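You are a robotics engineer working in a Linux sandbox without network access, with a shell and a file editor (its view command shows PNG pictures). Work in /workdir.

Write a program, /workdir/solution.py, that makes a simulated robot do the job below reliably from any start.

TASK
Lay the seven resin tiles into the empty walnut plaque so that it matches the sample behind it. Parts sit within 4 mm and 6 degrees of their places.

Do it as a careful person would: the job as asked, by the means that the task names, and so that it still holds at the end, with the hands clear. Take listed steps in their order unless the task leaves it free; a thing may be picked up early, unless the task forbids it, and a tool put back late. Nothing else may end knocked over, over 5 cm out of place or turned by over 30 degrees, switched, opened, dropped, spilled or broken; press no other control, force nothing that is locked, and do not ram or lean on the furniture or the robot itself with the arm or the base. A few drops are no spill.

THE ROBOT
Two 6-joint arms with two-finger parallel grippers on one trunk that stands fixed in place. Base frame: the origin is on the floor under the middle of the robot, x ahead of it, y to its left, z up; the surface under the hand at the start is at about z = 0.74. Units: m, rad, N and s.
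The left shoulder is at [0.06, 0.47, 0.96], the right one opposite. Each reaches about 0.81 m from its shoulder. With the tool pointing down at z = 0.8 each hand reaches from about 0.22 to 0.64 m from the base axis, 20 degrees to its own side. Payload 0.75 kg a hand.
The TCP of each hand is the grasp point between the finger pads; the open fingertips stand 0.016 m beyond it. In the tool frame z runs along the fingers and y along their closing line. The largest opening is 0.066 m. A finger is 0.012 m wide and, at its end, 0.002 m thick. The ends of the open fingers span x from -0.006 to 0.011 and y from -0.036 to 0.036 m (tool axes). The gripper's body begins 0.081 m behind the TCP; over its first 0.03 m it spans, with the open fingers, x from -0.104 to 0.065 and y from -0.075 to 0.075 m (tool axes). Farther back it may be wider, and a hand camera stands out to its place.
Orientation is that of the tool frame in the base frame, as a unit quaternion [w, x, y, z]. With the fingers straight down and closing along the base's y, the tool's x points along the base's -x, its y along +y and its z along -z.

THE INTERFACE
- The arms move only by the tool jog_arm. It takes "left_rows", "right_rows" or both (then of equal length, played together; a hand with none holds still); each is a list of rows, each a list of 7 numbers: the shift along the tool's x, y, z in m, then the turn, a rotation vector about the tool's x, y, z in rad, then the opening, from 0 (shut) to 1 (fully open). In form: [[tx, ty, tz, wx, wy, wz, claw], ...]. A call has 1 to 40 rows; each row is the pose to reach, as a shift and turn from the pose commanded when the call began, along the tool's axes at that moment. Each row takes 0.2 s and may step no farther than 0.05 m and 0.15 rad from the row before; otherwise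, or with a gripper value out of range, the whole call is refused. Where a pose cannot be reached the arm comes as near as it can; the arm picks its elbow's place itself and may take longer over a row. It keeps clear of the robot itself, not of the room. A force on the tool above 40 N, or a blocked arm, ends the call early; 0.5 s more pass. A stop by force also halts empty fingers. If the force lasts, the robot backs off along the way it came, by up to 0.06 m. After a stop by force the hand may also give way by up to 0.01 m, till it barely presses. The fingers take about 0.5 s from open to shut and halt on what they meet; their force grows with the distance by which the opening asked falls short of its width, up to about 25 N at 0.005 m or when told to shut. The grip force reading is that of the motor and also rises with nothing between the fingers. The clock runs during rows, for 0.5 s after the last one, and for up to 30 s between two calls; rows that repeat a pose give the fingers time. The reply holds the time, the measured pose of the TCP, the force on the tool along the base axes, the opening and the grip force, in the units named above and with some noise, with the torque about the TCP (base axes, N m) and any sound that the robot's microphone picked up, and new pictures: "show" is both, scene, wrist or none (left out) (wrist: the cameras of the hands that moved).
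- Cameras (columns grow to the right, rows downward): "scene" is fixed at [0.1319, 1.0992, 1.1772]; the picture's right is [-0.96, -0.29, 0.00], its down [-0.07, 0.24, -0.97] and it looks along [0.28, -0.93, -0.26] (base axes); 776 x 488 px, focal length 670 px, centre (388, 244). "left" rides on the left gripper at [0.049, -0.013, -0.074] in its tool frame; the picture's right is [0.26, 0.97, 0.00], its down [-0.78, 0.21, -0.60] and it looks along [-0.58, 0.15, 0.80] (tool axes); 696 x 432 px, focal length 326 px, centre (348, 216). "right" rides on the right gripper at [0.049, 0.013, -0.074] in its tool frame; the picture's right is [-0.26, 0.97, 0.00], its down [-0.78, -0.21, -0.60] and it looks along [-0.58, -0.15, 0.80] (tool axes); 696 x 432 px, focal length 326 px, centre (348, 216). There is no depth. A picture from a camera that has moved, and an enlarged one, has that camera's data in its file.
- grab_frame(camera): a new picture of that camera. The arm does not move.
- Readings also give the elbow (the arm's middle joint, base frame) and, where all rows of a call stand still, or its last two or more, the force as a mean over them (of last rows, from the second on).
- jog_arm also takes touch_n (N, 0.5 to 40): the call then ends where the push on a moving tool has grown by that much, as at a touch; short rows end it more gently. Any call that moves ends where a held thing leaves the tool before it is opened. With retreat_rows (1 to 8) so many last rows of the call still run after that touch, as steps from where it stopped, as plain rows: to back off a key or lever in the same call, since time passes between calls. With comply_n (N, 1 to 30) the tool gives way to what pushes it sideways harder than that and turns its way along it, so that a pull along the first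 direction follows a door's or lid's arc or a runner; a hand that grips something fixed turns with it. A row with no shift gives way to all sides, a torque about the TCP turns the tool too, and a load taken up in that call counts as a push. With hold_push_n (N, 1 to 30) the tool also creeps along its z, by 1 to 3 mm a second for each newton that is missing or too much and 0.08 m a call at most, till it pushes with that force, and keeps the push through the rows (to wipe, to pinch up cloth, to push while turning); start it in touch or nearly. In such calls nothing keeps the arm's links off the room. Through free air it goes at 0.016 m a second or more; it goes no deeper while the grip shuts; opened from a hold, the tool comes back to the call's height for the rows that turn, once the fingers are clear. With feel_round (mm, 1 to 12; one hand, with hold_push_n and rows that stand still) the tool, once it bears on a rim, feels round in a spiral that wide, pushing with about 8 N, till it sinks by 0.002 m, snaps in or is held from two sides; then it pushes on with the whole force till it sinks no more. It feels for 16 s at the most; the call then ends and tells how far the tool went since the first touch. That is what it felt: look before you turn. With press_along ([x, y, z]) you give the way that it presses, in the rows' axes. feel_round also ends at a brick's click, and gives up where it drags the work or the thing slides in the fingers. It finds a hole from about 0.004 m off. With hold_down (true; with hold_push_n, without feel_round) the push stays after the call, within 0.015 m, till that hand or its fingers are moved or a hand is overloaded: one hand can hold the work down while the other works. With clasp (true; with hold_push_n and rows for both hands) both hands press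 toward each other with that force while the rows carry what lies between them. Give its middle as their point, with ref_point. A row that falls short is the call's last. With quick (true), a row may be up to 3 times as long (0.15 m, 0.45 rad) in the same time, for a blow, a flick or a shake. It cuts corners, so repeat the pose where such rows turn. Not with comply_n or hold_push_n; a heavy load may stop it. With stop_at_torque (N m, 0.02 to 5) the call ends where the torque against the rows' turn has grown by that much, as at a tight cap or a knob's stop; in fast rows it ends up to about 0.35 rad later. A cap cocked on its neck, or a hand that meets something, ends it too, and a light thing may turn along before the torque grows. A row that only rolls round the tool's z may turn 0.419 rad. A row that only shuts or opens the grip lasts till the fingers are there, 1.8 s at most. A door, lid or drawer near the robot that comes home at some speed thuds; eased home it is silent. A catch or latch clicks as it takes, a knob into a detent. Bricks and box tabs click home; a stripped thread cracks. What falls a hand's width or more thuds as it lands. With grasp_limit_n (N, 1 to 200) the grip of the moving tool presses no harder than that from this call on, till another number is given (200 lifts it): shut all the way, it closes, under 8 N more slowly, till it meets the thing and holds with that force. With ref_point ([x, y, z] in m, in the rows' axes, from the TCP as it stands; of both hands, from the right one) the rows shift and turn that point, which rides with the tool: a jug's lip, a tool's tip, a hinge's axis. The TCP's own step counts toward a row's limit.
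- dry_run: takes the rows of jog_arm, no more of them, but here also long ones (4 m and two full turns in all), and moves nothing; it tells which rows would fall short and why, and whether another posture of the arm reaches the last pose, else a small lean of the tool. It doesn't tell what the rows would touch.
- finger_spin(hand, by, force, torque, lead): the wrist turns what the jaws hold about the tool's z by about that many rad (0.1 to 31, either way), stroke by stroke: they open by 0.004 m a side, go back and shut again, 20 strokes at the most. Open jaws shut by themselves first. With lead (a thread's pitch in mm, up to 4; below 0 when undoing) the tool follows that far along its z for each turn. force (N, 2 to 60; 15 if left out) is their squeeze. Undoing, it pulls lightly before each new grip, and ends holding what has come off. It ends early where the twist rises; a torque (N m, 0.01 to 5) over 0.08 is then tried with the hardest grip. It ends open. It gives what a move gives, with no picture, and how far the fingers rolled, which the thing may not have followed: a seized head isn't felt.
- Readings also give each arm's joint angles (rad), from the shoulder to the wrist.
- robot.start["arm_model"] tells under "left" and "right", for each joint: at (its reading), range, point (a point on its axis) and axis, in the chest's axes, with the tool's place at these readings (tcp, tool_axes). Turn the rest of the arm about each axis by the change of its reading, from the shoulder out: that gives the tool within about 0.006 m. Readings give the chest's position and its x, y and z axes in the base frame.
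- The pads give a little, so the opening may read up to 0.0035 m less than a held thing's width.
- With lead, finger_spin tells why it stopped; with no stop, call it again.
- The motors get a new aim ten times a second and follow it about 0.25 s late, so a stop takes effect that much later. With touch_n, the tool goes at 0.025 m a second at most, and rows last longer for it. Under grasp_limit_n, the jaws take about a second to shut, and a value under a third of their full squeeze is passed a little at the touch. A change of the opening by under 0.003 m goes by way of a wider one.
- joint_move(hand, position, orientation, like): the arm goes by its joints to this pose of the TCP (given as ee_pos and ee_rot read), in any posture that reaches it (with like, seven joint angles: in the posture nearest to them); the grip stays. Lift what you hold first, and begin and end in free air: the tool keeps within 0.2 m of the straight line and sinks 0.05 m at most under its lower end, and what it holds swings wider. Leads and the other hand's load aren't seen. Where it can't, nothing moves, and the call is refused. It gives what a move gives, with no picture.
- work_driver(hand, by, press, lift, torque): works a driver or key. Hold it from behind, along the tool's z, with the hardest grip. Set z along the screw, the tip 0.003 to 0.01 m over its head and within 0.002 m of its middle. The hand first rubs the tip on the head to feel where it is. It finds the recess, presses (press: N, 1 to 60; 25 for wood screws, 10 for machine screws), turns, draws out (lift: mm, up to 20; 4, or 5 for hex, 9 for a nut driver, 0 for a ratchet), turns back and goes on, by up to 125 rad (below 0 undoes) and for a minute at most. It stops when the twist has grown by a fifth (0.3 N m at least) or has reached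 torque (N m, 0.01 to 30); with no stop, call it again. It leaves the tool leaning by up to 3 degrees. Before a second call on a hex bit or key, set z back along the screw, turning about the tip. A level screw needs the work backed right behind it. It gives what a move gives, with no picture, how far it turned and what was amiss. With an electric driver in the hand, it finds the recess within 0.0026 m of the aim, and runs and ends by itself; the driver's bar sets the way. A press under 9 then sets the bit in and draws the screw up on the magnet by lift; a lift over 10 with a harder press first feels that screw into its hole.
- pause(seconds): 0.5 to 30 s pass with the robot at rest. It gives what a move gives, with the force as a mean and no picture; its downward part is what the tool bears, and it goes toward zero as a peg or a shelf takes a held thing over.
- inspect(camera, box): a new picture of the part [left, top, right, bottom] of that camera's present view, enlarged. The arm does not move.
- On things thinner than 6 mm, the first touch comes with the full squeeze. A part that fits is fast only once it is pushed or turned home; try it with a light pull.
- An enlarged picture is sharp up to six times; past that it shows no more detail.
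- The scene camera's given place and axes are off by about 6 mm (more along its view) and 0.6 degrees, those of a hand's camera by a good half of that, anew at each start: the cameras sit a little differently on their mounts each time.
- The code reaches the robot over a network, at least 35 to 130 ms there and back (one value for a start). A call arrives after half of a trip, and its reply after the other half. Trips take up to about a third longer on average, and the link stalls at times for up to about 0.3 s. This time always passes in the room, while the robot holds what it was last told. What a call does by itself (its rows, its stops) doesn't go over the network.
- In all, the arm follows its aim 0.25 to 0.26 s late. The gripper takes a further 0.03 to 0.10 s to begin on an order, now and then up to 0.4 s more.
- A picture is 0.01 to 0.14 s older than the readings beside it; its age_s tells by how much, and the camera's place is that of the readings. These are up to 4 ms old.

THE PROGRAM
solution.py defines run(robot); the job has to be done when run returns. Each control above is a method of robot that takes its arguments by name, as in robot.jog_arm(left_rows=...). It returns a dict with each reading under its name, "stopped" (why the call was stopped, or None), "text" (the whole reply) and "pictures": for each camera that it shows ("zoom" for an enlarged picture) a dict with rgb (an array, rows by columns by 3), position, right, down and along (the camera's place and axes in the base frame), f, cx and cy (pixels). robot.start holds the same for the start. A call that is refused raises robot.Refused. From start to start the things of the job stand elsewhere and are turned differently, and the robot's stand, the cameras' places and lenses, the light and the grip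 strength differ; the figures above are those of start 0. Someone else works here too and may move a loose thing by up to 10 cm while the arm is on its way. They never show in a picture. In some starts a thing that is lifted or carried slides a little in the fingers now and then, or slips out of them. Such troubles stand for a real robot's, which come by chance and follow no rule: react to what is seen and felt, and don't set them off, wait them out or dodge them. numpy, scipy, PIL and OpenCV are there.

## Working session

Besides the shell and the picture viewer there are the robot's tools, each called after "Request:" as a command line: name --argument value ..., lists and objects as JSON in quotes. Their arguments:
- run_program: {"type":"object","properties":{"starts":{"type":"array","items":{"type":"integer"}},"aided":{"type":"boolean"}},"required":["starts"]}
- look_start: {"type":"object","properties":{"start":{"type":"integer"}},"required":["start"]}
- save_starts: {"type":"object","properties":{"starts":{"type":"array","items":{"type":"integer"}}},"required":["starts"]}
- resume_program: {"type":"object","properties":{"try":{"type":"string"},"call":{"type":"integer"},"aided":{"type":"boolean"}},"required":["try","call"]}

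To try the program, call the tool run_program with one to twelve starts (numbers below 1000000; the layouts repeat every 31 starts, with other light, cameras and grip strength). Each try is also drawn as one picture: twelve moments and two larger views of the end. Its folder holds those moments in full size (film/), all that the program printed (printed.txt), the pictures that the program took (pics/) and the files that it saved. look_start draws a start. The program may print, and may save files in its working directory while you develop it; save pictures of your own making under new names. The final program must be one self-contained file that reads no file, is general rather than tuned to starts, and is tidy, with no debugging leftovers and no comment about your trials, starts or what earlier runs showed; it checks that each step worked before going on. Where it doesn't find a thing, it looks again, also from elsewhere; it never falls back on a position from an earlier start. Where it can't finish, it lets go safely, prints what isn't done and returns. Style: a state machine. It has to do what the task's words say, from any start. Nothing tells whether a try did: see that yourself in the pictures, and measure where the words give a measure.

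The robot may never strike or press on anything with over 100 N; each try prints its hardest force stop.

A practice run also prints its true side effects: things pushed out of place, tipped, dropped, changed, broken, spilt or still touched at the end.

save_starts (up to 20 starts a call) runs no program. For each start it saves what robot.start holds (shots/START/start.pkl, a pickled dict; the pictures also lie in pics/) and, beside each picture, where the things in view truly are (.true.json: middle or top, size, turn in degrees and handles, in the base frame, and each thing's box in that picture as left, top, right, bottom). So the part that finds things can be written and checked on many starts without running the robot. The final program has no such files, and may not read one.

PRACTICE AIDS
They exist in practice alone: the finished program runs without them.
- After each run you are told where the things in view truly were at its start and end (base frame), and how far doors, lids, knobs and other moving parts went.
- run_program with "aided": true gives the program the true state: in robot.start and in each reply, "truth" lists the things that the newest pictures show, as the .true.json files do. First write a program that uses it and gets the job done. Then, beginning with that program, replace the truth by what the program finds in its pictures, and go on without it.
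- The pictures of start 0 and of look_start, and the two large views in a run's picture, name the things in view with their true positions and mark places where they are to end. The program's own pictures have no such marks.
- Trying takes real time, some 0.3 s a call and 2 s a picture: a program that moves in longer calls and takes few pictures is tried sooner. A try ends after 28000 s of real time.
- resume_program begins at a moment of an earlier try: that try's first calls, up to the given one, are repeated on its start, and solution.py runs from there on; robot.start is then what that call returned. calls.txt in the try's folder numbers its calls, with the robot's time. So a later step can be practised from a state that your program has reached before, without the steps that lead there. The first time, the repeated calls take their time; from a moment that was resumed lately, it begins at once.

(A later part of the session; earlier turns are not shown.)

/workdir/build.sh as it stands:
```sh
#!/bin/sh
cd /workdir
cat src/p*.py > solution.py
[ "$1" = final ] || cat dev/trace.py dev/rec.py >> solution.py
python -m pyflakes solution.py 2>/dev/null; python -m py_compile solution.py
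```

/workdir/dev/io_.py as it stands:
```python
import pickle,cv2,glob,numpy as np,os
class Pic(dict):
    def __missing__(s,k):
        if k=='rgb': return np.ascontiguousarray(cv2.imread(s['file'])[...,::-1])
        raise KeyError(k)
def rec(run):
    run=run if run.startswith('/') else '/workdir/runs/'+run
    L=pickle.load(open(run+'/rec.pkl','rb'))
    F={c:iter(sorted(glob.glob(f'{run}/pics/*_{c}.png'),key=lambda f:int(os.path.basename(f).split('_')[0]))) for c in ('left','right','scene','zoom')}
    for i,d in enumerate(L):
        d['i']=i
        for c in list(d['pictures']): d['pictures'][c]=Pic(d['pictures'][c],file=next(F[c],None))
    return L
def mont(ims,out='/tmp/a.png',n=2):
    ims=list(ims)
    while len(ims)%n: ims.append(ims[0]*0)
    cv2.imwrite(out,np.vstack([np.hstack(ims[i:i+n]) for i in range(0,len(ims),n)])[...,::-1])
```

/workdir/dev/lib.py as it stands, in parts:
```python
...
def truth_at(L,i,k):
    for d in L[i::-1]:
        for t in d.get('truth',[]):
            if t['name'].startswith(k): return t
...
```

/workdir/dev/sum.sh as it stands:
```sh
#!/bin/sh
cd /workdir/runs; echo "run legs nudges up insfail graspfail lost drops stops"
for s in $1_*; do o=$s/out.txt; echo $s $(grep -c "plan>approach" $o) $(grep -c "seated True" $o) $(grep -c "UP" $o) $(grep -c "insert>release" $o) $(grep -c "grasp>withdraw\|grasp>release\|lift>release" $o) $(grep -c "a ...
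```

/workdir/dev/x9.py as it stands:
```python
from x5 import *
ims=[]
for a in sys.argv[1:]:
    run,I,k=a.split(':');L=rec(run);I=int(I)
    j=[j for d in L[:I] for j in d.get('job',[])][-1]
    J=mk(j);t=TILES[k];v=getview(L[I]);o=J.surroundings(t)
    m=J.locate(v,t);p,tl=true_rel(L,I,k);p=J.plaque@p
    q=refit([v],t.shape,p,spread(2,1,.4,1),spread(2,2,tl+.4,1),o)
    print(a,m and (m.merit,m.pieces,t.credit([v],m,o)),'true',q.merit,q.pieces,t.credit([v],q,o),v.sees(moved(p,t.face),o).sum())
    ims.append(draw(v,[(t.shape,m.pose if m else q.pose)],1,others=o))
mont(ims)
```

Request:
run_program --starts '[124,125,127,128,130,132,134,136,137,139,146,154]' --aided true

```text
start 124: the program ran to its end; ended at 833 s after 354 calls; force stops 0; side effects: none; picture: runs/018_start124/film.png
truly, at the start (base frame, m): green inlay tile middle [0.458, 0.189, 0.758], turned -60.0 degrees; pink inlay tile middle [0.486, 0.289, 0.758], turned -165.0 degrees; orange inlay tile middle [0.57, 0.193, 0.758], turned -25.0 degrees; white inlay tile middle [0.598, 0.283, 0.758], turned -50.0 degrees; teal inlay tile middle [0.468, -0.205, 0.758], turned -170.0 degrees; purple inlay tile middle [0.516, -0.368, 0.758], turned -16.0 degrees; blue inlay tile middle [0.587, -0.219, 0.758], turned -55.0 degrees; empty walnut plaque middle [0.532, -0.01, 0.758], turned -90.0 degrees
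truly, at the end (base frame, m): green inlay tile middle [0.558, -0.063, 0.771], turned -91.0 degrees; pink inlay tile middle [0.503, -0.019, 0.771], turned -90.0 degrees; orange inlay tile middle [0.51, -0.07, 0.771], turned -90.0 degrees; white inlay tile middle [0.531, -0.014, 0.771], turned -90.0 degrees; teal inlay tile middle [0.554, 0.046, 0.771], turned -90.0 degrees; purple inlay tile middle [0.56, -0.013, 0.771], turned -90.0 degrees; blue inlay tile middle [0.508, 0.046, 0.771], turned -90.0 degrees
All seven tiles are in place.

start 125: the program ran to its end; ended at 922 s after 383 calls; force stops 0; side effects: none; picture: runs/018_start125/film.png
truly, at the start (base frame, m): green inlay tile middle [0.458, 0.239, 0.758], turned -60.0 degrees; pink inlay tile middle [0.501, 0.337, 0.758], turned -165.0 degrees; orange inlay tile middle [0.57, 0.243, 0.758], turned -25.0 degrees; white inlay tile middle [0.598, 0.333, 0.758], turned -50.0 degrees; teal inlay tile middle [0.468, -0.155, 0.758], turned -170.0 degrees; purple inlay tile middle [0.507, -0.285, 0.758], turned -139.0 degrees; blue inlay tile middle [0.587, -0.169, 0.758], turned -55.0 degrees; empty walnut plaque middle [0.532, 0.04, 0.758], turned -90.0 degrees
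truly, at the end (base frame, m): green inlay tile middle [0.561, -0.014, 0.771], turned -90.0 degrees; pink inlay tile middle [0.504, 0.032, 0.771], turned -90.0 degrees; orange inlay tile middle [0.511, -0.019, 0.771], turned -89.0 degrees; white inlay tile middle [0.532, 0.036, 0.771], turned -90.0 degrees; teal inlay tile middle [0.555, 0.096, 0.771], turned -90.0 degrees; purple inlay tile middle [0.561, 0.035, 0.771], turned -90.0 degrees; blue inlay tile middle [0.509, 0.096, 0.771], turned -90.0 degrees
All seven tiles are in place.

start 127: the program ran to its end; ended at 740 s after 312 calls; force stops 0; side effects: none; picture: runs/018_start127/film.png
truly, at the start (base frame, m): green inlay tile middle [0.458, 0.189, 0.758], turned -60.0 degrees; pink inlay tile middle [0.486, 0.289, 0.758], turned -165.0 degrees; orange inlay tile middle [0.57, 0.193, 0.758], turned -25.0 degrees; white inlay tile middle [0.592, 0.293, 0.758], turned -60.0 degrees; teal inlay tile middle [0.468, -0.205, 0.758], turned -170.0 degrees; purple inlay tile middle [0.531, -0.396, 0.754], turned 11.0 degrees; blue inlay tile middle [0.587, -0.219, 0.758], turned -55.0 degrees; empty walnut plaque middle [0.532, -0.01, 0.758], turned -90.0 degrees
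truly, at the end (base frame, m): green inlay tile middle [0.562, -0.064, 0.771], turned -90.0 degrees; pink inlay tile middle [0.504, -0.02, 0.771], turned -90.0 degrees; orange inlay tile middle [0.511, -0.07, 0.771], turned -90.0 degrees; white inlay tile middle [0.532, -0.014, 0.771], turned -90.0 degrees; teal inlay tile middle [0.555, 0.046, 0.771], turned -90.0 degrees; purple inlay tile middle [0.561, -0.013, 0.771], turned -90.0 degrees; blue inlay tile middle [0.509, 0.046, 0.771], turned -90.0 degrees
All seven tiles are in place.

start 128: the program ran to its end; ended at 794 s after 314 calls; force stops 0; side effects: none; picture: runs/018_start128/film.png
truly, at the start (base frame, m): green inlay tile middle [0.455, 0.184, 0.758], turned 180.0 degrees; pink inlay tile middle [0.486, 0.289, 0.758], turned -165.0 degrees; orange inlay tile middle [0.57, 0.193, 0.758], turned -25.0 degrees; white inlay tile middle [0.598, 0.283, 0.758], turned -50.0 degrees; teal inlay tile middle [0.461, -0.204, 0.758], turned 65.0 degrees; purple inlay tile middle [0.511, -0.383, 0.757], turned 92.0 degrees; blue inlay tile middle [0.587, -0.218, 0.758], turned -55.0 degrees; empty walnut plaque middle [0.532, -0.01, 0.758], turned -90.0 degrees; inlay work board middle [0.672, -0.01, 0.748], turned -90.0 degrees; finished sample middle [0.772, -0.01, 0.846], turned -90.0 degrees
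truly, at the end (base frame, m): green inlay tile middle [0.561, -0.063, 0.771], turned -90.0 degrees; pink inlay tile middle [0.503, -0.019, 0.771], turned -90.0 degrees; orange inlay tile middle [0.51, -0.069, 0.771], turned -90.0 degrees; white inlay tile middle [0.534, -0.012, 0.771], turned -90.0 degrees; teal inlay tile middle [0.555, 0.047, 0.771], turned -90.0 degrees; purple inlay tile middle [0.561, -0.013, 0.771], turned -90.0 degrees; blue inlay tile middle [0.508, 0.046, 0.771], turned -90.0 degrees
All seven tiles are in place.

start 130: the program ran to its end; ended at 1236 s after 516 calls; force stops 0; side effects: none; picture: runs/018_start130/film.png
truly, at the start (base frame, m): green inlay tile middle [0.453, 0.173, 0.758], turned 117.0 degrees; pink inlay tile middle [0.486, 0.289, 0.758], turned -165.0 degrees; orange inlay tile middle [0.57, 0.193, 0.758], turned -25.0 degrees; white inlay tile middle [0.598, 0.283, 0.758], turned -50.0 degrees; teal inlay tile middle [0.468, -0.205, 0.758], turned -170.0 degrees; purple inlay tile middle [0.505, -0.332, 0.758], turned 88.0 degrees; blue inlay tile middle [0.565, -0.183, 0.758], turned 118.0 degrees; empty walnut plaque middle [0.532, -0.01, 0.758], turned -90.0 degrees; inlay work board middle [0.672, -0.01, 0.748], turned -90.0 degrees; finished sample middle [0.772, -0.01, 0.846], turned -90.0 degrees
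truly, at the end (base frame, m): green inlay tile middle [0.56, -0.063, 0.771], turned -91.0 degrees; pink inlay tile middle [0.503, -0.019, 0.771], turned -90.0 degrees; orange inlay tile middle [0.51, -0.07, 0.771], turned -90.0 degrees; white inlay tile middle [0.53, -0.015, 0.771], turned -90.0 degrees; teal inlay tile middle [0.555, 0.046, 0.771], turned -90.0 degrees; purple inlay tile middle [0.561, -0.013, 0.771], turned -90.0 degrees; blue inlay tile middle [0.509, 0.046, 0.771], turned -90.0 degrees
All seven tiles are in place.

start 132: the program ran to its end; ended at 1243 s after 471 calls; force stops 0; side effects: none; picture: runs/018_start132/film.png
truly, at the start (base frame, m): green inlay tile middle [0.458, 0.089, 0.758], turned -60.0 degrees; pink inlay tile middle [0.486, 0.189, 0.758], turned -165.0 degrees; orange inlay tile middle [0.559, 0.084, 0.758], turned 137.0 degrees; white inlay tile middle [0.598, 0.183, 0.758], turned -50.0 degrees; teal inlay tile middle [0.468, -0.305, 0.758], turned -170.0 degrees; purple inlay tile middle [0.605, -0.513, 0.749], turned 22.0 degrees; blue inlay tile middle [0.587, -0.319, 0.758], turned -55.0 degrees; empty walnut plaque middle [0.532, -0.11, 0.758], turned -90.0 degrees
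truly, at the end (base frame, m): green inlay tile middle [0.561, -0.163, 0.771], turned -90.0 degrees; pink inlay tile middle [0.394, -0.078, 0.754], turned -109.0 degrees; orange inlay tile middle [0.511, -0.169, 0.771], turned -90.0 degrees; white inlay tile middle [0.531, -0.113, 0.771], turned -90.0 degrees; teal inlay tile middle [0.555, -0.054, 0.771], turned -90.0 degrees; purple inlay tile middle [0.574, -0.323, 0.758], turned -34.0 degrees; blue inlay tile middle [0.509, -0.054, 0.771], turned -90.0 degrees; empty walnut plaque middle [0.533, -0.11, 0.758], turned -90.0 degrees
Not in place: pink, purple.

start 134: the program ran to its end; ended at 1895 s after 813 calls; force stops 0; side effects: none; picture: runs/018_start134/film.png
truly, at the start (base frame, m): green inlay tile middle [0.458, 0.239, 0.758], turned -60.0 degrees; pink inlay tile middle [0.486, 0.339, 0.758], turned -165.0 degrees; orange inlay tile middle [0.591, 0.232, 0.758], turned -72.0 degrees; white inlay tile middle [0.598, 0.333, 0.758], turned -50.0 degrees; teal inlay tile middle [0.468, -0.155, 0.758], turned -170.0 degrees; purple inlay tile middle [0.531, -0.303, 0.758], turned 68.0 degrees; blue inlay tile middle [0.587, -0.168, 0.758], turned -55.0 degrees; empty walnut plaque middle [0.532, 0.04, 0.758], turned -90.0 degrees
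truly, at the end (base frame, m): green inlay tile middle [0.562, -0.014, 0.771], turned -90.0 degrees; pink inlay tile middle [0.504, 0.03, 0.771], turned -90.0 degrees; orange inlay tile middle [0.511, -0.02, 0.771], turned -90.0 degrees; white inlay tile middle [0.518, 0.2, 0.758], turned 63.0 degrees; teal inlay tile middle [0.555, 0.094, 0.771], turned -91.0 degrees; purple inlay tile middle [0.561, 0.034, 0.771], turned -90.0 degrees; blue inlay tile middle [0.509, 0.095, 0.771], turned -90.0 degrees
Stopping: too many attempts.
Not in place: white.

start 136: the program ran to its end; ended at 810 s after 339 calls; force stops 0; side effects: none; picture: runs/018_start136/film.png
truly, at the start (base frame, m): green inlay tile middle [0.458, 0.239, 0.758], turned -60.0 degrees; pink inlay tile middle [0.486, 0.339, 0.758], turned -165.0 degrees; orange inlay tile middle [0.577, 0.213, 0.758], turned 25.0 degrees; white inlay tile middle [0.594, 0.353, 0.758], turned -6.0 degrees; teal inlay tile middle [0.468, -0.155, 0.758], turned -170.0 degrees; purple inlay tile middle [0.503, -0.27, 0.758], turned -40.0 degrees; blue inlay tile middle [0.604, -0.17, 0.758], turned -49.0 degrees; empty walnut plaque middle [0.532, 0.04, 0.758], turned -90.0 degrees
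truly, at the end (base frame, m): green inlay tile middle [0.561, -0.015, 0.771], turned -90.0 degrees; pink inlay tile middle [0.503, 0.03, 0.771], turned -90.0 degrees; orange inlay tile middle [0.51, -0.019, 0.771], turned -90.0 degrees; white inlay tile middle [0.533, 0.035, 0.771], turned -90.0 degrees; teal inlay tile middle [0.555, 0.095, 0.771], turned -90.0 degrees; purple inlay tile middle [0.561, 0.035, 0.771], turned -90.0 degrees; blue inlay tile middle [0.508, 0.095, 0.771], turned -90.0 degrees
All seven tiles are in place.

start 137: the program ran to its end; ended at 742 s after 311 calls; force stops 0; side effects: none; picture: runs/018_start137/film.png
truly, at the start (base frame, m): green inlay tile middle [0.468, 0.123, 0.758], turned -96.0 degrees; pink inlay tile middle [0.478, 0.266, 0.758], turned 4.0 degrees; orange inlay tile middle [0.57, 0.143, 0.758], turned -25.0 degrees; white inlay tile middle [0.598, 0.233, 0.758], turned -50.0 degrees; teal inlay tile middle [0.468, -0.255, 0.758], turned -170.0 degrees; purple inlay tile middle [0.42, -0.455, 0.749], turned 180.0 degrees; blue inlay tile middle [0.581, -0.267, 0.758], turned -136.0 degrees; empty walnut plaque middle [0.532, -0.06, 0.758], turned -90.0 degrees
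truly, at the end (base frame, m): green inlay tile middle [0.561, -0.113, 0.771], turned -89.0 degrees; pink inlay tile middle [0.505, -0.069, 0.771], turned -90.0 degrees; orange inlay tile middle [0.511, -0.119, 0.771], turned -90.0 degrees; white inlay tile middle [0.533, -0.062, 0.771], turned -90.0 degrees; teal inlay tile middle [0.556, -0.003, 0.771], turned -90.0 degrees; purple inlay tile middle [0.562, -0.062, 0.771], turned -90.0 degrees; blue inlay tile middle [0.51, -0.003, 0.771], turned -90.0 degrees
All seven tiles are in place.

start 139: the program ran to its end; ended at 849 s after 359 calls; force stops 0; side effects: none; picture: runs/018_start139/film.png
truly, at the start (base frame, m): green inlay tile middle [0.458, 0.139, 0.758], turned -60.0 degrees; pink inlay tile middle [0.486, 0.239, 0.758], turned -165.0 degrees; orange inlay tile middle [0.574, 0.111, 0.758], turned 140.0 degrees; white inlay tile middle [0.583, 0.224, 0.758], turned -175.0 degrees; teal inlay tile middle [0.468, -0.255, 0.758], turned -170.0 degrees; purple inlay tile middle [0.497, -0.395, 0.758], turned 2.0 degrees; blue inlay tile middle [0.582, -0.261, 0.758], turned 134.0 degrees; empty walnut plaque middle [0.532, -0.06, 0.758], turned -90.0 degrees
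truly, at the end (base frame, m): green inlay tile middle [0.561, -0.112, 0.771], turned -90.0 degrees; pink inlay tile middle [0.504, -0.07, 0.771], turned -90.0 degrees; orange inlay tile middle [0.511, -0.119, 0.771], turned -90.0 degrees; white inlay tile middle [0.532, -0.065, 0.771], turned -90.0 degrees; teal inlay tile middle [0.556, -0.004, 0.771], turned -90.0 degrees; purple inlay tile middle [0.562, -0.062, 0.771], turned -90.0 degrees; blue inlay tile middle [0.509, -0.004, 0.771], turned -90.0 degrees
All seven tiles are in place.

start 146: the program ran to its end; ended at 845 s after 367 calls; force stops 0; side effects: none; picture: runs/018_start146/film.png
truly, at the start (base frame, m): green inlay tile middle [0.458, 0.139, 0.758], turned -60.0 degrees; pink inlay tile middle [0.486, 0.239, 0.758], turned -165.0 degrees; orange inlay tile middle [0.57, 0.143, 0.758], turned -25.0 degrees; white inlay tile middle [0.598, 0.233, 0.758], turned -50.0 degrees; teal inlay tile middle [0.455, -0.263, 0.758], turned 79.0 degrees; purple inlay tile middle [0.506, -0.402, 0.758], turned 114.0 degrees; blue inlay tile middle [0.587, -0.268, 0.758], turned -55.0 degrees; empty walnut plaque middle [0.532, -0.06, 0.758], turned -90.0 degrees
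truly, at the end (base frame, m): green inlay tile middle [0.561, -0.112, 0.771], turned -90.0 degrees; pink inlay tile middle [0.504, -0.07, 0.771], turned -90.0 degrees; orange inlay tile middle [0.511, -0.119, 0.771], turned -90.0 degrees; white inlay tile middle [0.535, -0.062, 0.771], turned -90.0 degrees; teal inlay tile middle [0.555, -0.003, 0.771], turned -90.0 degrees; purple inlay tile middle [0.562, -0.062, 0.771], turned -90.0 degrees; blue inlay tile middle [0.509, -0.003, 0.771], turned -90.0 degrees
All seven tiles are in place.

start 154: the program ran to its end; ended at 747 s after 319 calls; force stops 0; side effects: none; picture: runs/018_start154/film.png
truly, at the start (base frame, m): green inlay tile middle [0.458, 0.089, 0.758], turned -60.0 degrees; pink inlay tile middle [0.486, 0.189, 0.758], turned -165.0 degrees; orange inlay tile middle [0.57, 0.093, 0.758], turned -25.0 degrees; white inlay tile middle [0.598, 0.183, 0.758], turned -50.0 degrees; teal inlay tile middle [0.468, -0.305, 0.758], turned -170.0 degrees; purple inlay tile middle [0.489, -0.451, 0.758], turned -112.0 degrees; blue inlay tile middle [0.587, -0.318, 0.758], turned -55.0 degrees; empty walnut plaque middle [0.532, -0.11, 0.758], turned -90.0 degrees
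truly, at the end (base frame, m): green inlay tile middle [0.561, -0.163, 0.771], turned -89.0 degrees; pink inlay tile middle [0.504, -0.12, 0.771], turned -90.0 degrees; orange inlay tile middle [0.511, -0.169, 0.771], turned -90.0 degrees; white inlay tile middle [0.533, -0.113, 0.771], turned -90.0 degrees; teal inlay tile middle [0.555, -0.053, 0.771], turned -90.0 degrees; purple inlay tile middle [0.562, -0.112, 0.771], turned -90.0 degrees; blue inlay tile middle [0.509, -0.053, 0.771], turned -90.0 degrees; empty walnut plaque middle [0.533, -0.109, 0.758], turned -90.0 degrees
All seven tiles are in place.
```

```bash
cd /workdir; ./build.sh final; sh dev/sum.sh 018; grep -A100 -m1 "== pink" runs/018_start132/out.txt | cut -c1-170 | grep -v "release>with"; echo; grep -A70 -m1 "== white" runs/018_start134/out.txt | cut -c1-200| grep -v "release>with"
```

```text
run legs nudges up insfail graspfail lost drops stops
018_start124 18 3 0 0 1 0 7 0
018_start125 20 2 0 0 2 0 5 0
018_start127 14 1 0 0 0 0 5 0
018_start128 18 2 0 0 0 0 8 0
018_start130 31 5 2 0 0 2 12 0
018_start132 21 2 4 0 0 1 11 0
018_start134 70 1 0 0 45 0 8 0
018_start136 17 1 1 0 0 0 7 0
018_start137 17 2 1 0 0 0 5 0
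018_start139 22 1 2 0 1 0 10 0
018_start146 20 3 2 0 0 1 6 0
018_start154 15 1 0 0 0 0 5 0
#235-234 598s plan>approach == pink left stop c8.8 h-170 l-0 w52.6 room 1.8 seated False
#235-236 607s approach>grasp at 489.0 195.9 748.0 0.0 0.0 -74.2 tilt 0
#237-240 614s grasp>lift gap 52.5 held -0.5 -0.1 -0.8 0.1 0.1 0.3
#241-241 616s lift>carry gap 52.5 held -1.4 -0.1 0.4 0.1 0.1 0.5
A move ended early: D
#243-244 622s recover>search
#245-245 625s search>plan lost []
#246-245 625s plan>approach == pink left stop c8.8 h118 l-0 w34.7 room 1.8 seated False
#246-247 630s approach>grasp at 482.6 199.4 748.0 -0.0 -0.0 -73.2 tilt 0
#248-251 638s grasp>lift gap 34.6 held -0.2 0.4 -0.6 -0.0 -0.0 -0.1
#252-252 640s lift>carry gap 34.6 held -0.7 1.4 1.2 0.1 -0.6 0.9
#253-253 644s carry>put_down gap 34.6 held -0.4 1.5 0.2 -0.2 -1.1 0.8
#254-256 650s put_down>release rel 1.8 -0.8 -0.4 -0.1 -0.2 -0.0
#259-260 658s withdraw>plan
#261-260 658s plan>approach == pink right FINAL c4.4 h-62 l-0 w34.7 room 1.8 seated False
#261-264 669s approach>grasp at 351.5 28.3 739.4 0.3 -0.0 -29.7 tilt 0
#265-267 676s grasp>lift gap 34.6 held 0.1 -0.2 0.4 0.3 -0.1 -0.0
#268-268 678s lift>carry gap 34.6 held 1.2 -1.7 1.7 0.7 -0.1 0.1
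A move ended early: stopped in row 10 (right hand): the held thing left the tool; the commanded pose is now the measured one
#270-271 683s recover>search
#272-331 871s search>inspect lost ['pink']
#332-336 879s inspect>plan bl(-0.9,1.1,-0.1) or(-0.7,-0.5,0.0) te(0.5,0.8,-0.0) gr(1.1,-0.1,0.5) pi(UP -54.2,56.5,-12.9,0.0,0.0,-9.9)
#337-336 879s plan>approach == purple right FINAL c4.9 h62 l6 w26.4 room 2.2 seated False
#337-340 890s approach>grasp at 610.1 -508.1 740.8 0.1 0.1 112.9 tilt 0
#341-343 896s grasp>lift gap 26.1 held -0.1 -0.2 0.5 -0.0 0.0 0.1
#344-344 898s lift>carry gap 26.1 held -0.4 -0.0 0.6 0.1 -0.2 0.0
A move ended early: D
#346-347 906s recover>search
#348-411 1109s search>inspect lost ['pink']
#412-416 1118s inspect>plan bl(-0.9,1.2,-0.0) or(-0.7,-0.5,0.0) te(0.4,0.8,-0.0) gr(1.1,-0.3,0.5) pi(UP -54.2,56.5,-12.9,0.0,0.0,-9.9)
#417-416 1118s plan>approach == purple right FINAL c4.5 h62 l12 w26.4 room 1.8 seated False
#417-420 1129s approach>grasp at 585.0 -316.8 749.2 -0.0 0.1 57.2 tilt 0
#421-424 1136s grasp>lift gap 25.8 held -0.1 -0.2 0.4 0.1 0.1 0.1
#425-425 1139s lift>carry gap 25.8 held -0.0 0.4 0.6 -0.3 0.6 0.6
A move ended early: D
#427-428 1144s recover>search
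#429-428 1144s search>plan lost ['pink', 'purple']
#429-428 1144s plan>approach == white left stop c6.2 h-118 l12 w32.2 room 2.0 seated False
#429-431 1154s approach>grasp at 594.4 191.2 750.0 0.0 0.1 40.7 tilt 0
#432-436 1163s grasp>lift gap 32.1 held 0.0 0.1 0.6 0.1 0.3 -0.1
#437-437 1165s lift>carry gap 32.1 held 0.0 -0.0 0.4 0.1 0.3 -0.0
#438-439 1170s carry>put_down gap 32.1 held 0.2 0.1 0.1 0.0 0.1 -0.5
#440-442 1176s put_down>release rel 0.1 -1.3 1.1 -0.2 0.0 -0.0
#445-446 1184s withdraw>plan
#447-446 1184s plan>approach == white right FINAL c3.1 h62 l6 w32.2 room 2.0 seated False
#447-450 1196s approach>grasp at 350.9 -41.6 740.2 0.0 0.1 15.3 tilt 0
#451-453 1202s grasp>lift gap 32.2 held -0.1 -0.1 -0.2 0.1 0.0 0.0
#454-454 1204s lift>carry gap 32.2 held 0.0 -0.0 -0.0 -0.3 0.2 0.0
#455-455 1207s carry>insert gap 32.2 held -0.4 -1.1 -0.2 0.8 -0.3 0.3
#456-458 1214s insert>slide rel -0.0 0.4 1.5 0.2 -0.2 0.2
#459-461 1220s slide>release off -1.4 0.0 1.2 0.2 -0.5 -0.0
#464-465 1228s withdraw>inspect
#466-470 1238s inspect>plan bl(-0.6,1.2,-0.1) or(-0.7,-0.9,-0.3) te(0.8,0.8,0.1) gr(0.9,-0.8,-0.1) pi(UP -54.2,56.5,-12.9,0.0,0.0,-9.9) wh(-1.5,0.1,-0.1)
#471-470 1238s plan>finish
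#471-471 1243s finish>None
Not in place: pink, purple.

#333-332 808s plan>approach == white left FINAL c3.3 h-62 l18 w32.2 room 1.9 seated False
#333-335 818s approach>grasp at 613.7 317.3 750.0 0.0 0.0 39.1 tilt 0
#336-339 825s grasp>lift gap 31.6 held 0.2 -0.3 -0.3 0.0 0.1 0.0
#340-340 828s lift>carry gap 31.6 held 0.1 -0.2 -0.2 0.0 0.2 -0.2
A move ended early: D
#342-343 834s recover>search
#344-346 844s search>plan lost []
#347-346 844s plan>approach == white left stop c7.0 h62 l-0 w32.2 room 1.9 seated False
#347-348 850s approach>plan at 558.3 192.2 760.1 0.0 0.0 -165.8 tilt 0
#349-348 850s plan>approach == white left FINAL c5.1 h-0 l18 w33.8 room 1.9 seated False
#349-349 855s approach>grasp at 559.3 192.2 761.4 -0.0 0.0 -166.1 tilt 0
#350-353 862s grasp>release gap 0.0 held 0.3 0.0 -0.4 0.2 0.2 -0.1
#356-357 870s withdraw>plan
#358-357 870s plan>approach == white left FINAL c6.0 h-62 l12 w32.2 room 1.9 seated False
#358-358 874s approach>grasp at 558.5 192.3 761.2 -0.0 -0.0 -165.9 tilt 0
#359-363 883s grasp>withdraw
#364-365 889s withdraw>plan
#366-365 889s plan>approach == white left FINAL c7.2 h-0 l18 w33.8 room 1.9 seated False
#366-366 892s approach>grasp at 558.3 192.7 762.2 -0.0 0.0 -167.7 tilt 0
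#367-369 898s grasp>release gap 0.2 held -0.1 0.0 -0.3 0.0 0.2 -0.2
#372-373 906s withdraw>plan
#374-373 906s plan>approach == white left FINAL c7.8 h-62 l12 w32.2 room 1.9 seated False
#374-374 910s approach>grasp at 557.2 193.5 761.5 -0.0 -0.0 -167.7 tilt 0
#375-378 917s grasp>release gap 0.1 held 0.1 -0.2 1.0 -0.2 -0.0 -0.0
#381-382 925s withdraw>plan
#383-382 925s plan>approach == white left stop c8.6 h-118 l-0 w32.2 room 1.9 seated False
#383-383 928s approach>grasp at 557.1 193.9 760.1 -1.3 1.5 -167.9 tilt 1
#384-390 942s grasp>release gap 0.0 held -0.1 -0.2 -1.2 -0.0 -0.1 0.1
#393-394 949s withdraw>plan
#395-394 949s plan>approach == white left FINAL c8.7 h180 l-18 w33.8 room 1.9 seated False
#395-395 954s approach>grasp at 558.6 194.1 760.5 -0.1 0.1 -167.2 tilt 0
#396-400 964s grasp>release gap 0.0 held -0.1 0.0 0.8 -0.1 0.2 0.1
#403-404 972s withdraw>plan
#405-404 972s plan>approach == white left FINAL c8.8 h118 l-12 w32.2 room 1.9 seated False
#405-408 985s approach>grasp at 558.4 193.6 760.8 -0.0 -0.1 -167.7 tilt 0
#409-412 994s grasp>release gap 0.0 held 0.3 -0.6 0.1 -0.0 0.0 -0.1
#415-416 1001s withdraw>plan
#417-416 1001s plan>approach == white left stop c10.6 h-118 l6 w32.2 room 1.9 seated False
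#417-419 1013s approach>grasp at 557.8 194.1 760.6 -0.0 -0.0 -167.8 tilt 0
#420-422 1020s grasp>release gap 0.0 held 0.2 0.4 0.8 0.4 0.2 -0.0
#425-426 1028s withdraw>plan
#427-426 1028s plan>approach == white left FINAL c9.9 h-0 l18 w33.8 room 1.9 seated False
#427-428 1034s approach>grasp at 559.3 193.0 762.2 -0.0 0.0 -168.0 tilt 0
#429-432 1042s grasp>release gap 0.0 held 1.1 0.0 0.2 -0.2 -0.3 0.1
#435-436 1049s withdraw>plan
#437-436 1049s plan>approach == white left FINAL c10.7 h-62 l12 w32.2 room 1.9 seated False
#437-437 1053s approach>grasp at 557.6 194.1 761.5 -0.0 -0.0 -167.8 tilt 0
#438-442 1062s grasp>release gap 0.3 held 0.6 -1.1 0.6 -0.1 -0.2 0.0
#445-446 1070s withdraw>plan
#447-446 1070s plan>approach == white left FINAL c11.7 h180 l-18 w33.8 room 1.9 seated False
#447-448 1077s approach>grasp at 558.7 194.2 760.4 -0.1 0.2 -167.7 tilt 0
#449-451 1084s grasp>release gap 0.1 held 0.2 0.0 -0.6 0.1 0.1 -0.1
#454-455 1092s withdraw>plan
#456-455 1092s plan>approach == white left FINAL c11.8 h118 l-12 w32.2 room 1.9 seated False
#456-459 1105s approach>grasp at 558.0 193.6 761.0 -0.0 -0.0 -167.7 tilt 0
#460-466 1118s grasp>release gap 0.2 held -0.4 0.7 -1.1 0.1 0.2 -0.0
#469-470 1126s withdraw>plan
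#471-470 1126s plan>approach == white left stop c12.7 h62 l6 w32.2 room 1.9 seated False
#471-471 1129s approach>grasp at 557.0 194.1 760.0 -0.0 0.0 -167.6 tilt 0
#472-474 1136s grasp>release gap 0.0 held -0.1 -0.2 -0.4 0.0 0.0 0.2
```

```bash
cd /workdir/dev; python x9.py 018_start132:272:pink 018_start132:273:pink 018_start134:346:white 018_start134:349:white;  python - <<'E'
from lib import *
L=rec('018_start132');print(truth_at(L,280,'pink'))
L=rec('018_start134');print(truth_at(L,349,'white'))
E
```

```text
018_start132:272:pink None true 0.17470513783524005 49 0.1330384711685734 36
018_start132:273:pink None true 0.0 0 -0.5 0
018_start134:346:white (np.float64(0.607831666629795), 47, np.float64(0.607831666629795)) true 0.6062665998907854 47 0.6062665998907854 27
018_start134:349:white (np.float64(0.696607193407393), 38, np.float64(0.696607193407393)) true 0.5791906078917254 34 0.5791906078917254 27
{'name': 'pink inlay tile', 'centre': [0.394, -0.078, 0.754], 'size': [0.069, 0.055, 0.018], 'yaw': -109.0, 'tilt': 80, 'foot_top_z': [0.712, 0.795]}
{'name': 'white inlay tile', 'centre': [0.537, 0.225, 0.758], 'size': [0.059, 0.063, 0.018], 'yaw': 105.0, 'tilt': 180, 'foot_top_z': [0.749, 0.767]}
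```

View /tmp/a.png

```text
The path /tmp/a.png does not exist. Please provide a valid path.
```

```bash
cd /workdir/dev; python x9.py 018_start132:272:pink 018_start132:277:pink 018_start134:346:white 018_start134:349:white
```

```text
018_start132:272:pink None true 0.17470513783524005 49 0.1330384711685734 36
018_start132:277:pink None true 0.0 0 -0.5 0
018_start134:346:white (np.float64(0.607831666629795), 47, np.float64(0.607831666629795)) true 0.6062665998907854 47 0.6062665998907854 27
018_start134:349:white (np.float64(0.696607193407393), 38, np.float64(0.696607193407393)) true 0.5791906078917254 34 0.5791906078917254 27
```

View /tmp/a.png

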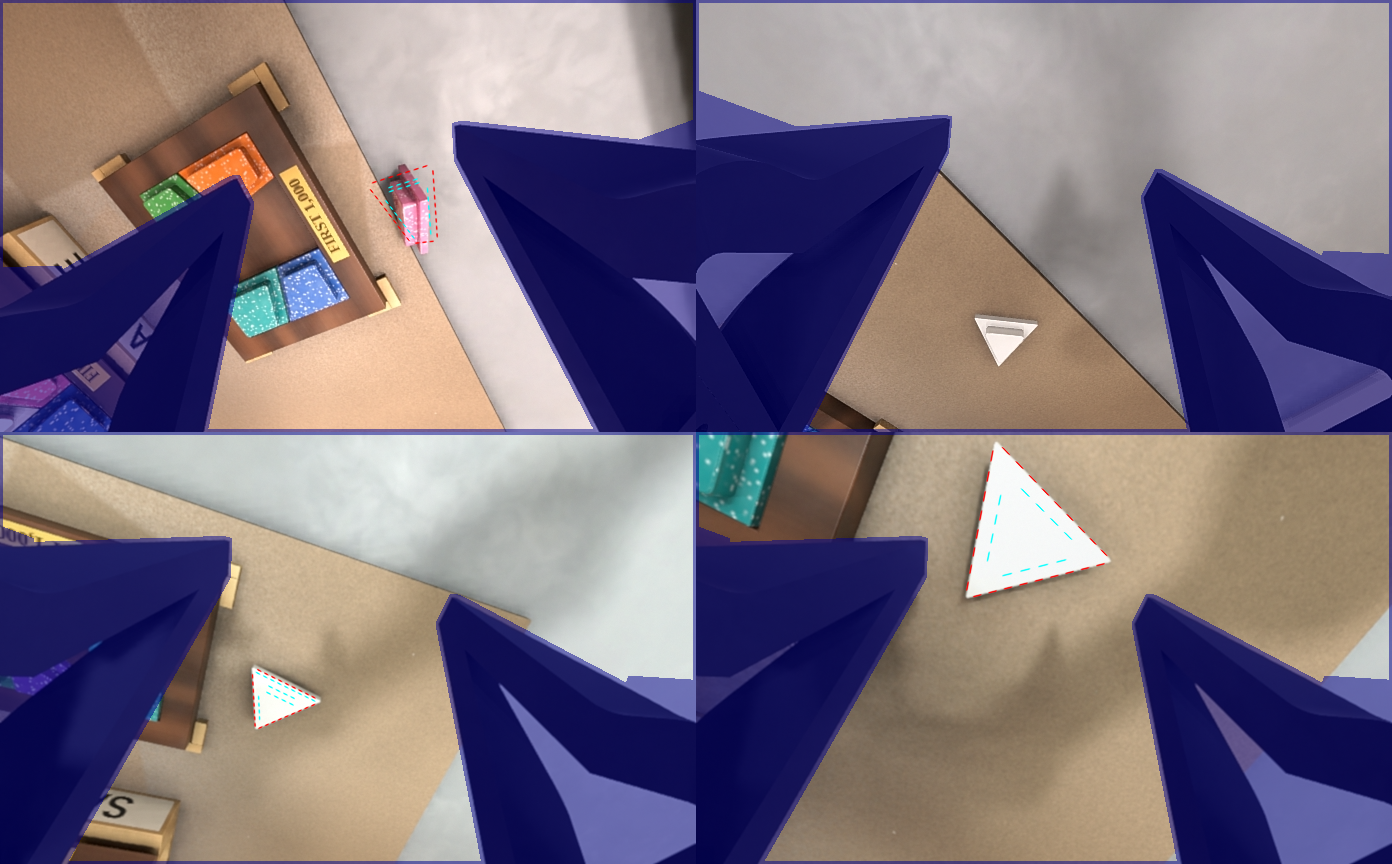

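```bash
cd /workdir/dev; cat > y1.py <<'E'
from lib import *
import glob
n=0
for run in sorted(glob.glob('/workdir/runs/01*')):
    if not os.path.exists(run+'/rec.pkl'): continue
    L=rec(run);n+=1
    for d in L:
        if 'left the tool' in str(d.get('stopped')):
            j=[j for e in L[:d['i']] for j in e.get('job',[])]
            if not j: continue
            j=j[-1];t=truth_at(L,min(d['i']+4,len(L)-1),j['tile'])
            print(run[14:],d['i'],j['state'],j['tile'],d[j['side']+'_ee_pos'],d[j['side']+'_finger_gap'],t and (t['centre'],t['tilt']),d['stopped'][:18],len(list(d['args'].values())[0]))
print(n)
E
python y1.py
```

```text
014_start13 39 carry blue [0.5153, -0.0793, 0.8103] 0.0 ([0.545, -0.138, 0.776], 8) stopped in row 12  16
014_start13 234 lift pink [0.4784, 0.2627, 0.7886] 0.0 ([0.484, 0.266, 0.758], 0) stopped in row 8 ( 8
014_start16 167 carry green [0.416, 0.0197, 0.8252] 0.0001 ([0.349, 0.092, 0.749], 0) stopped in row 9 ( 16
015_start100 150 carry green [0.3513, 0.137, 0.8183] 0.0 ([0.459, 0.179, 0.758], 0) stopped in row 10  13
015_start102 162 lift green [0.3378, 0.0597, 0.7869] 0.0 ([0.35, 0.069, 0.749], 0) stopped in row 8 ( 8
015_start102 180 carry green [0.4342, 0.012, 0.8197] 0.0 ([0.394, 0.073, 0.755], 15) stopped in row 9 ( 16
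015_start102 200 carry green [0.5367, -0.051, 0.8291] 0.0002 ([0.576, -0.051, 0.775], 8) stopped in row 15  16
015_start102 239 carry pink [0.4826, 0.1511, 0.8152] 0.0 ([0.482, 0.224, 0.758], 0) stopped in row 11  16
016_start111 90 lift blue [0.3424, 0.0618, 0.7888] 0.0 ([0.35, 0.068, 0.749], 0) stopped in row 8 ( 8
016_start111 219 carry green [0.5007, -0.0263, 0.8154] 0.0 ([0.449, 0.017, 0.777], 1) stopped in row 12  16
016_start115 102 carry orange [0.4087, -0.0875, 0.8224] 0.0001 ([0.351, -0.046, 0.749], 0) stopped in row 8 ( 13
016_start123 116 lift teal [0.4719, -0.2938, 0.7989] 0.0 ([0.468, -0.302, 0.758], 0) stopped in row 8 ( 8
016_start123 182 lift pink [0.4882, 0.1997, 0.7998] 0.0001 ([0.486, 0.189, 0.758], 0) stopped in row 8 ( 8
018_start130 104 carry orange [0.396, 0.0369, 0.8195] 0.0 ([0.484, 0.122, 0.769], 22) stopped in row 9 ( 17
018_start130 287 carry green [0.3712, 0.0501, 0.8214] 0.0 ([0.343, 0.065, 0.749], 0) stopped in row 15  16
018_start132 269 carry pink [0.4401, -0.0681, 0.8289] 0.0 ([0.394, -0.078, 0.754], 80) stopped in row 10  15
018_start134 189 lift green [0.4599, 0.2327, 0.7998] 0.0002 ([0.461, 0.242, 0.758], 0) stopped in row 8 ( 8
018_start154 249 carry purple [0.5152, -0.3474, 0.8204] 0.0 ([0.487, -0.433, 0.758], 0) stopped in row 8 ( 16
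58
```

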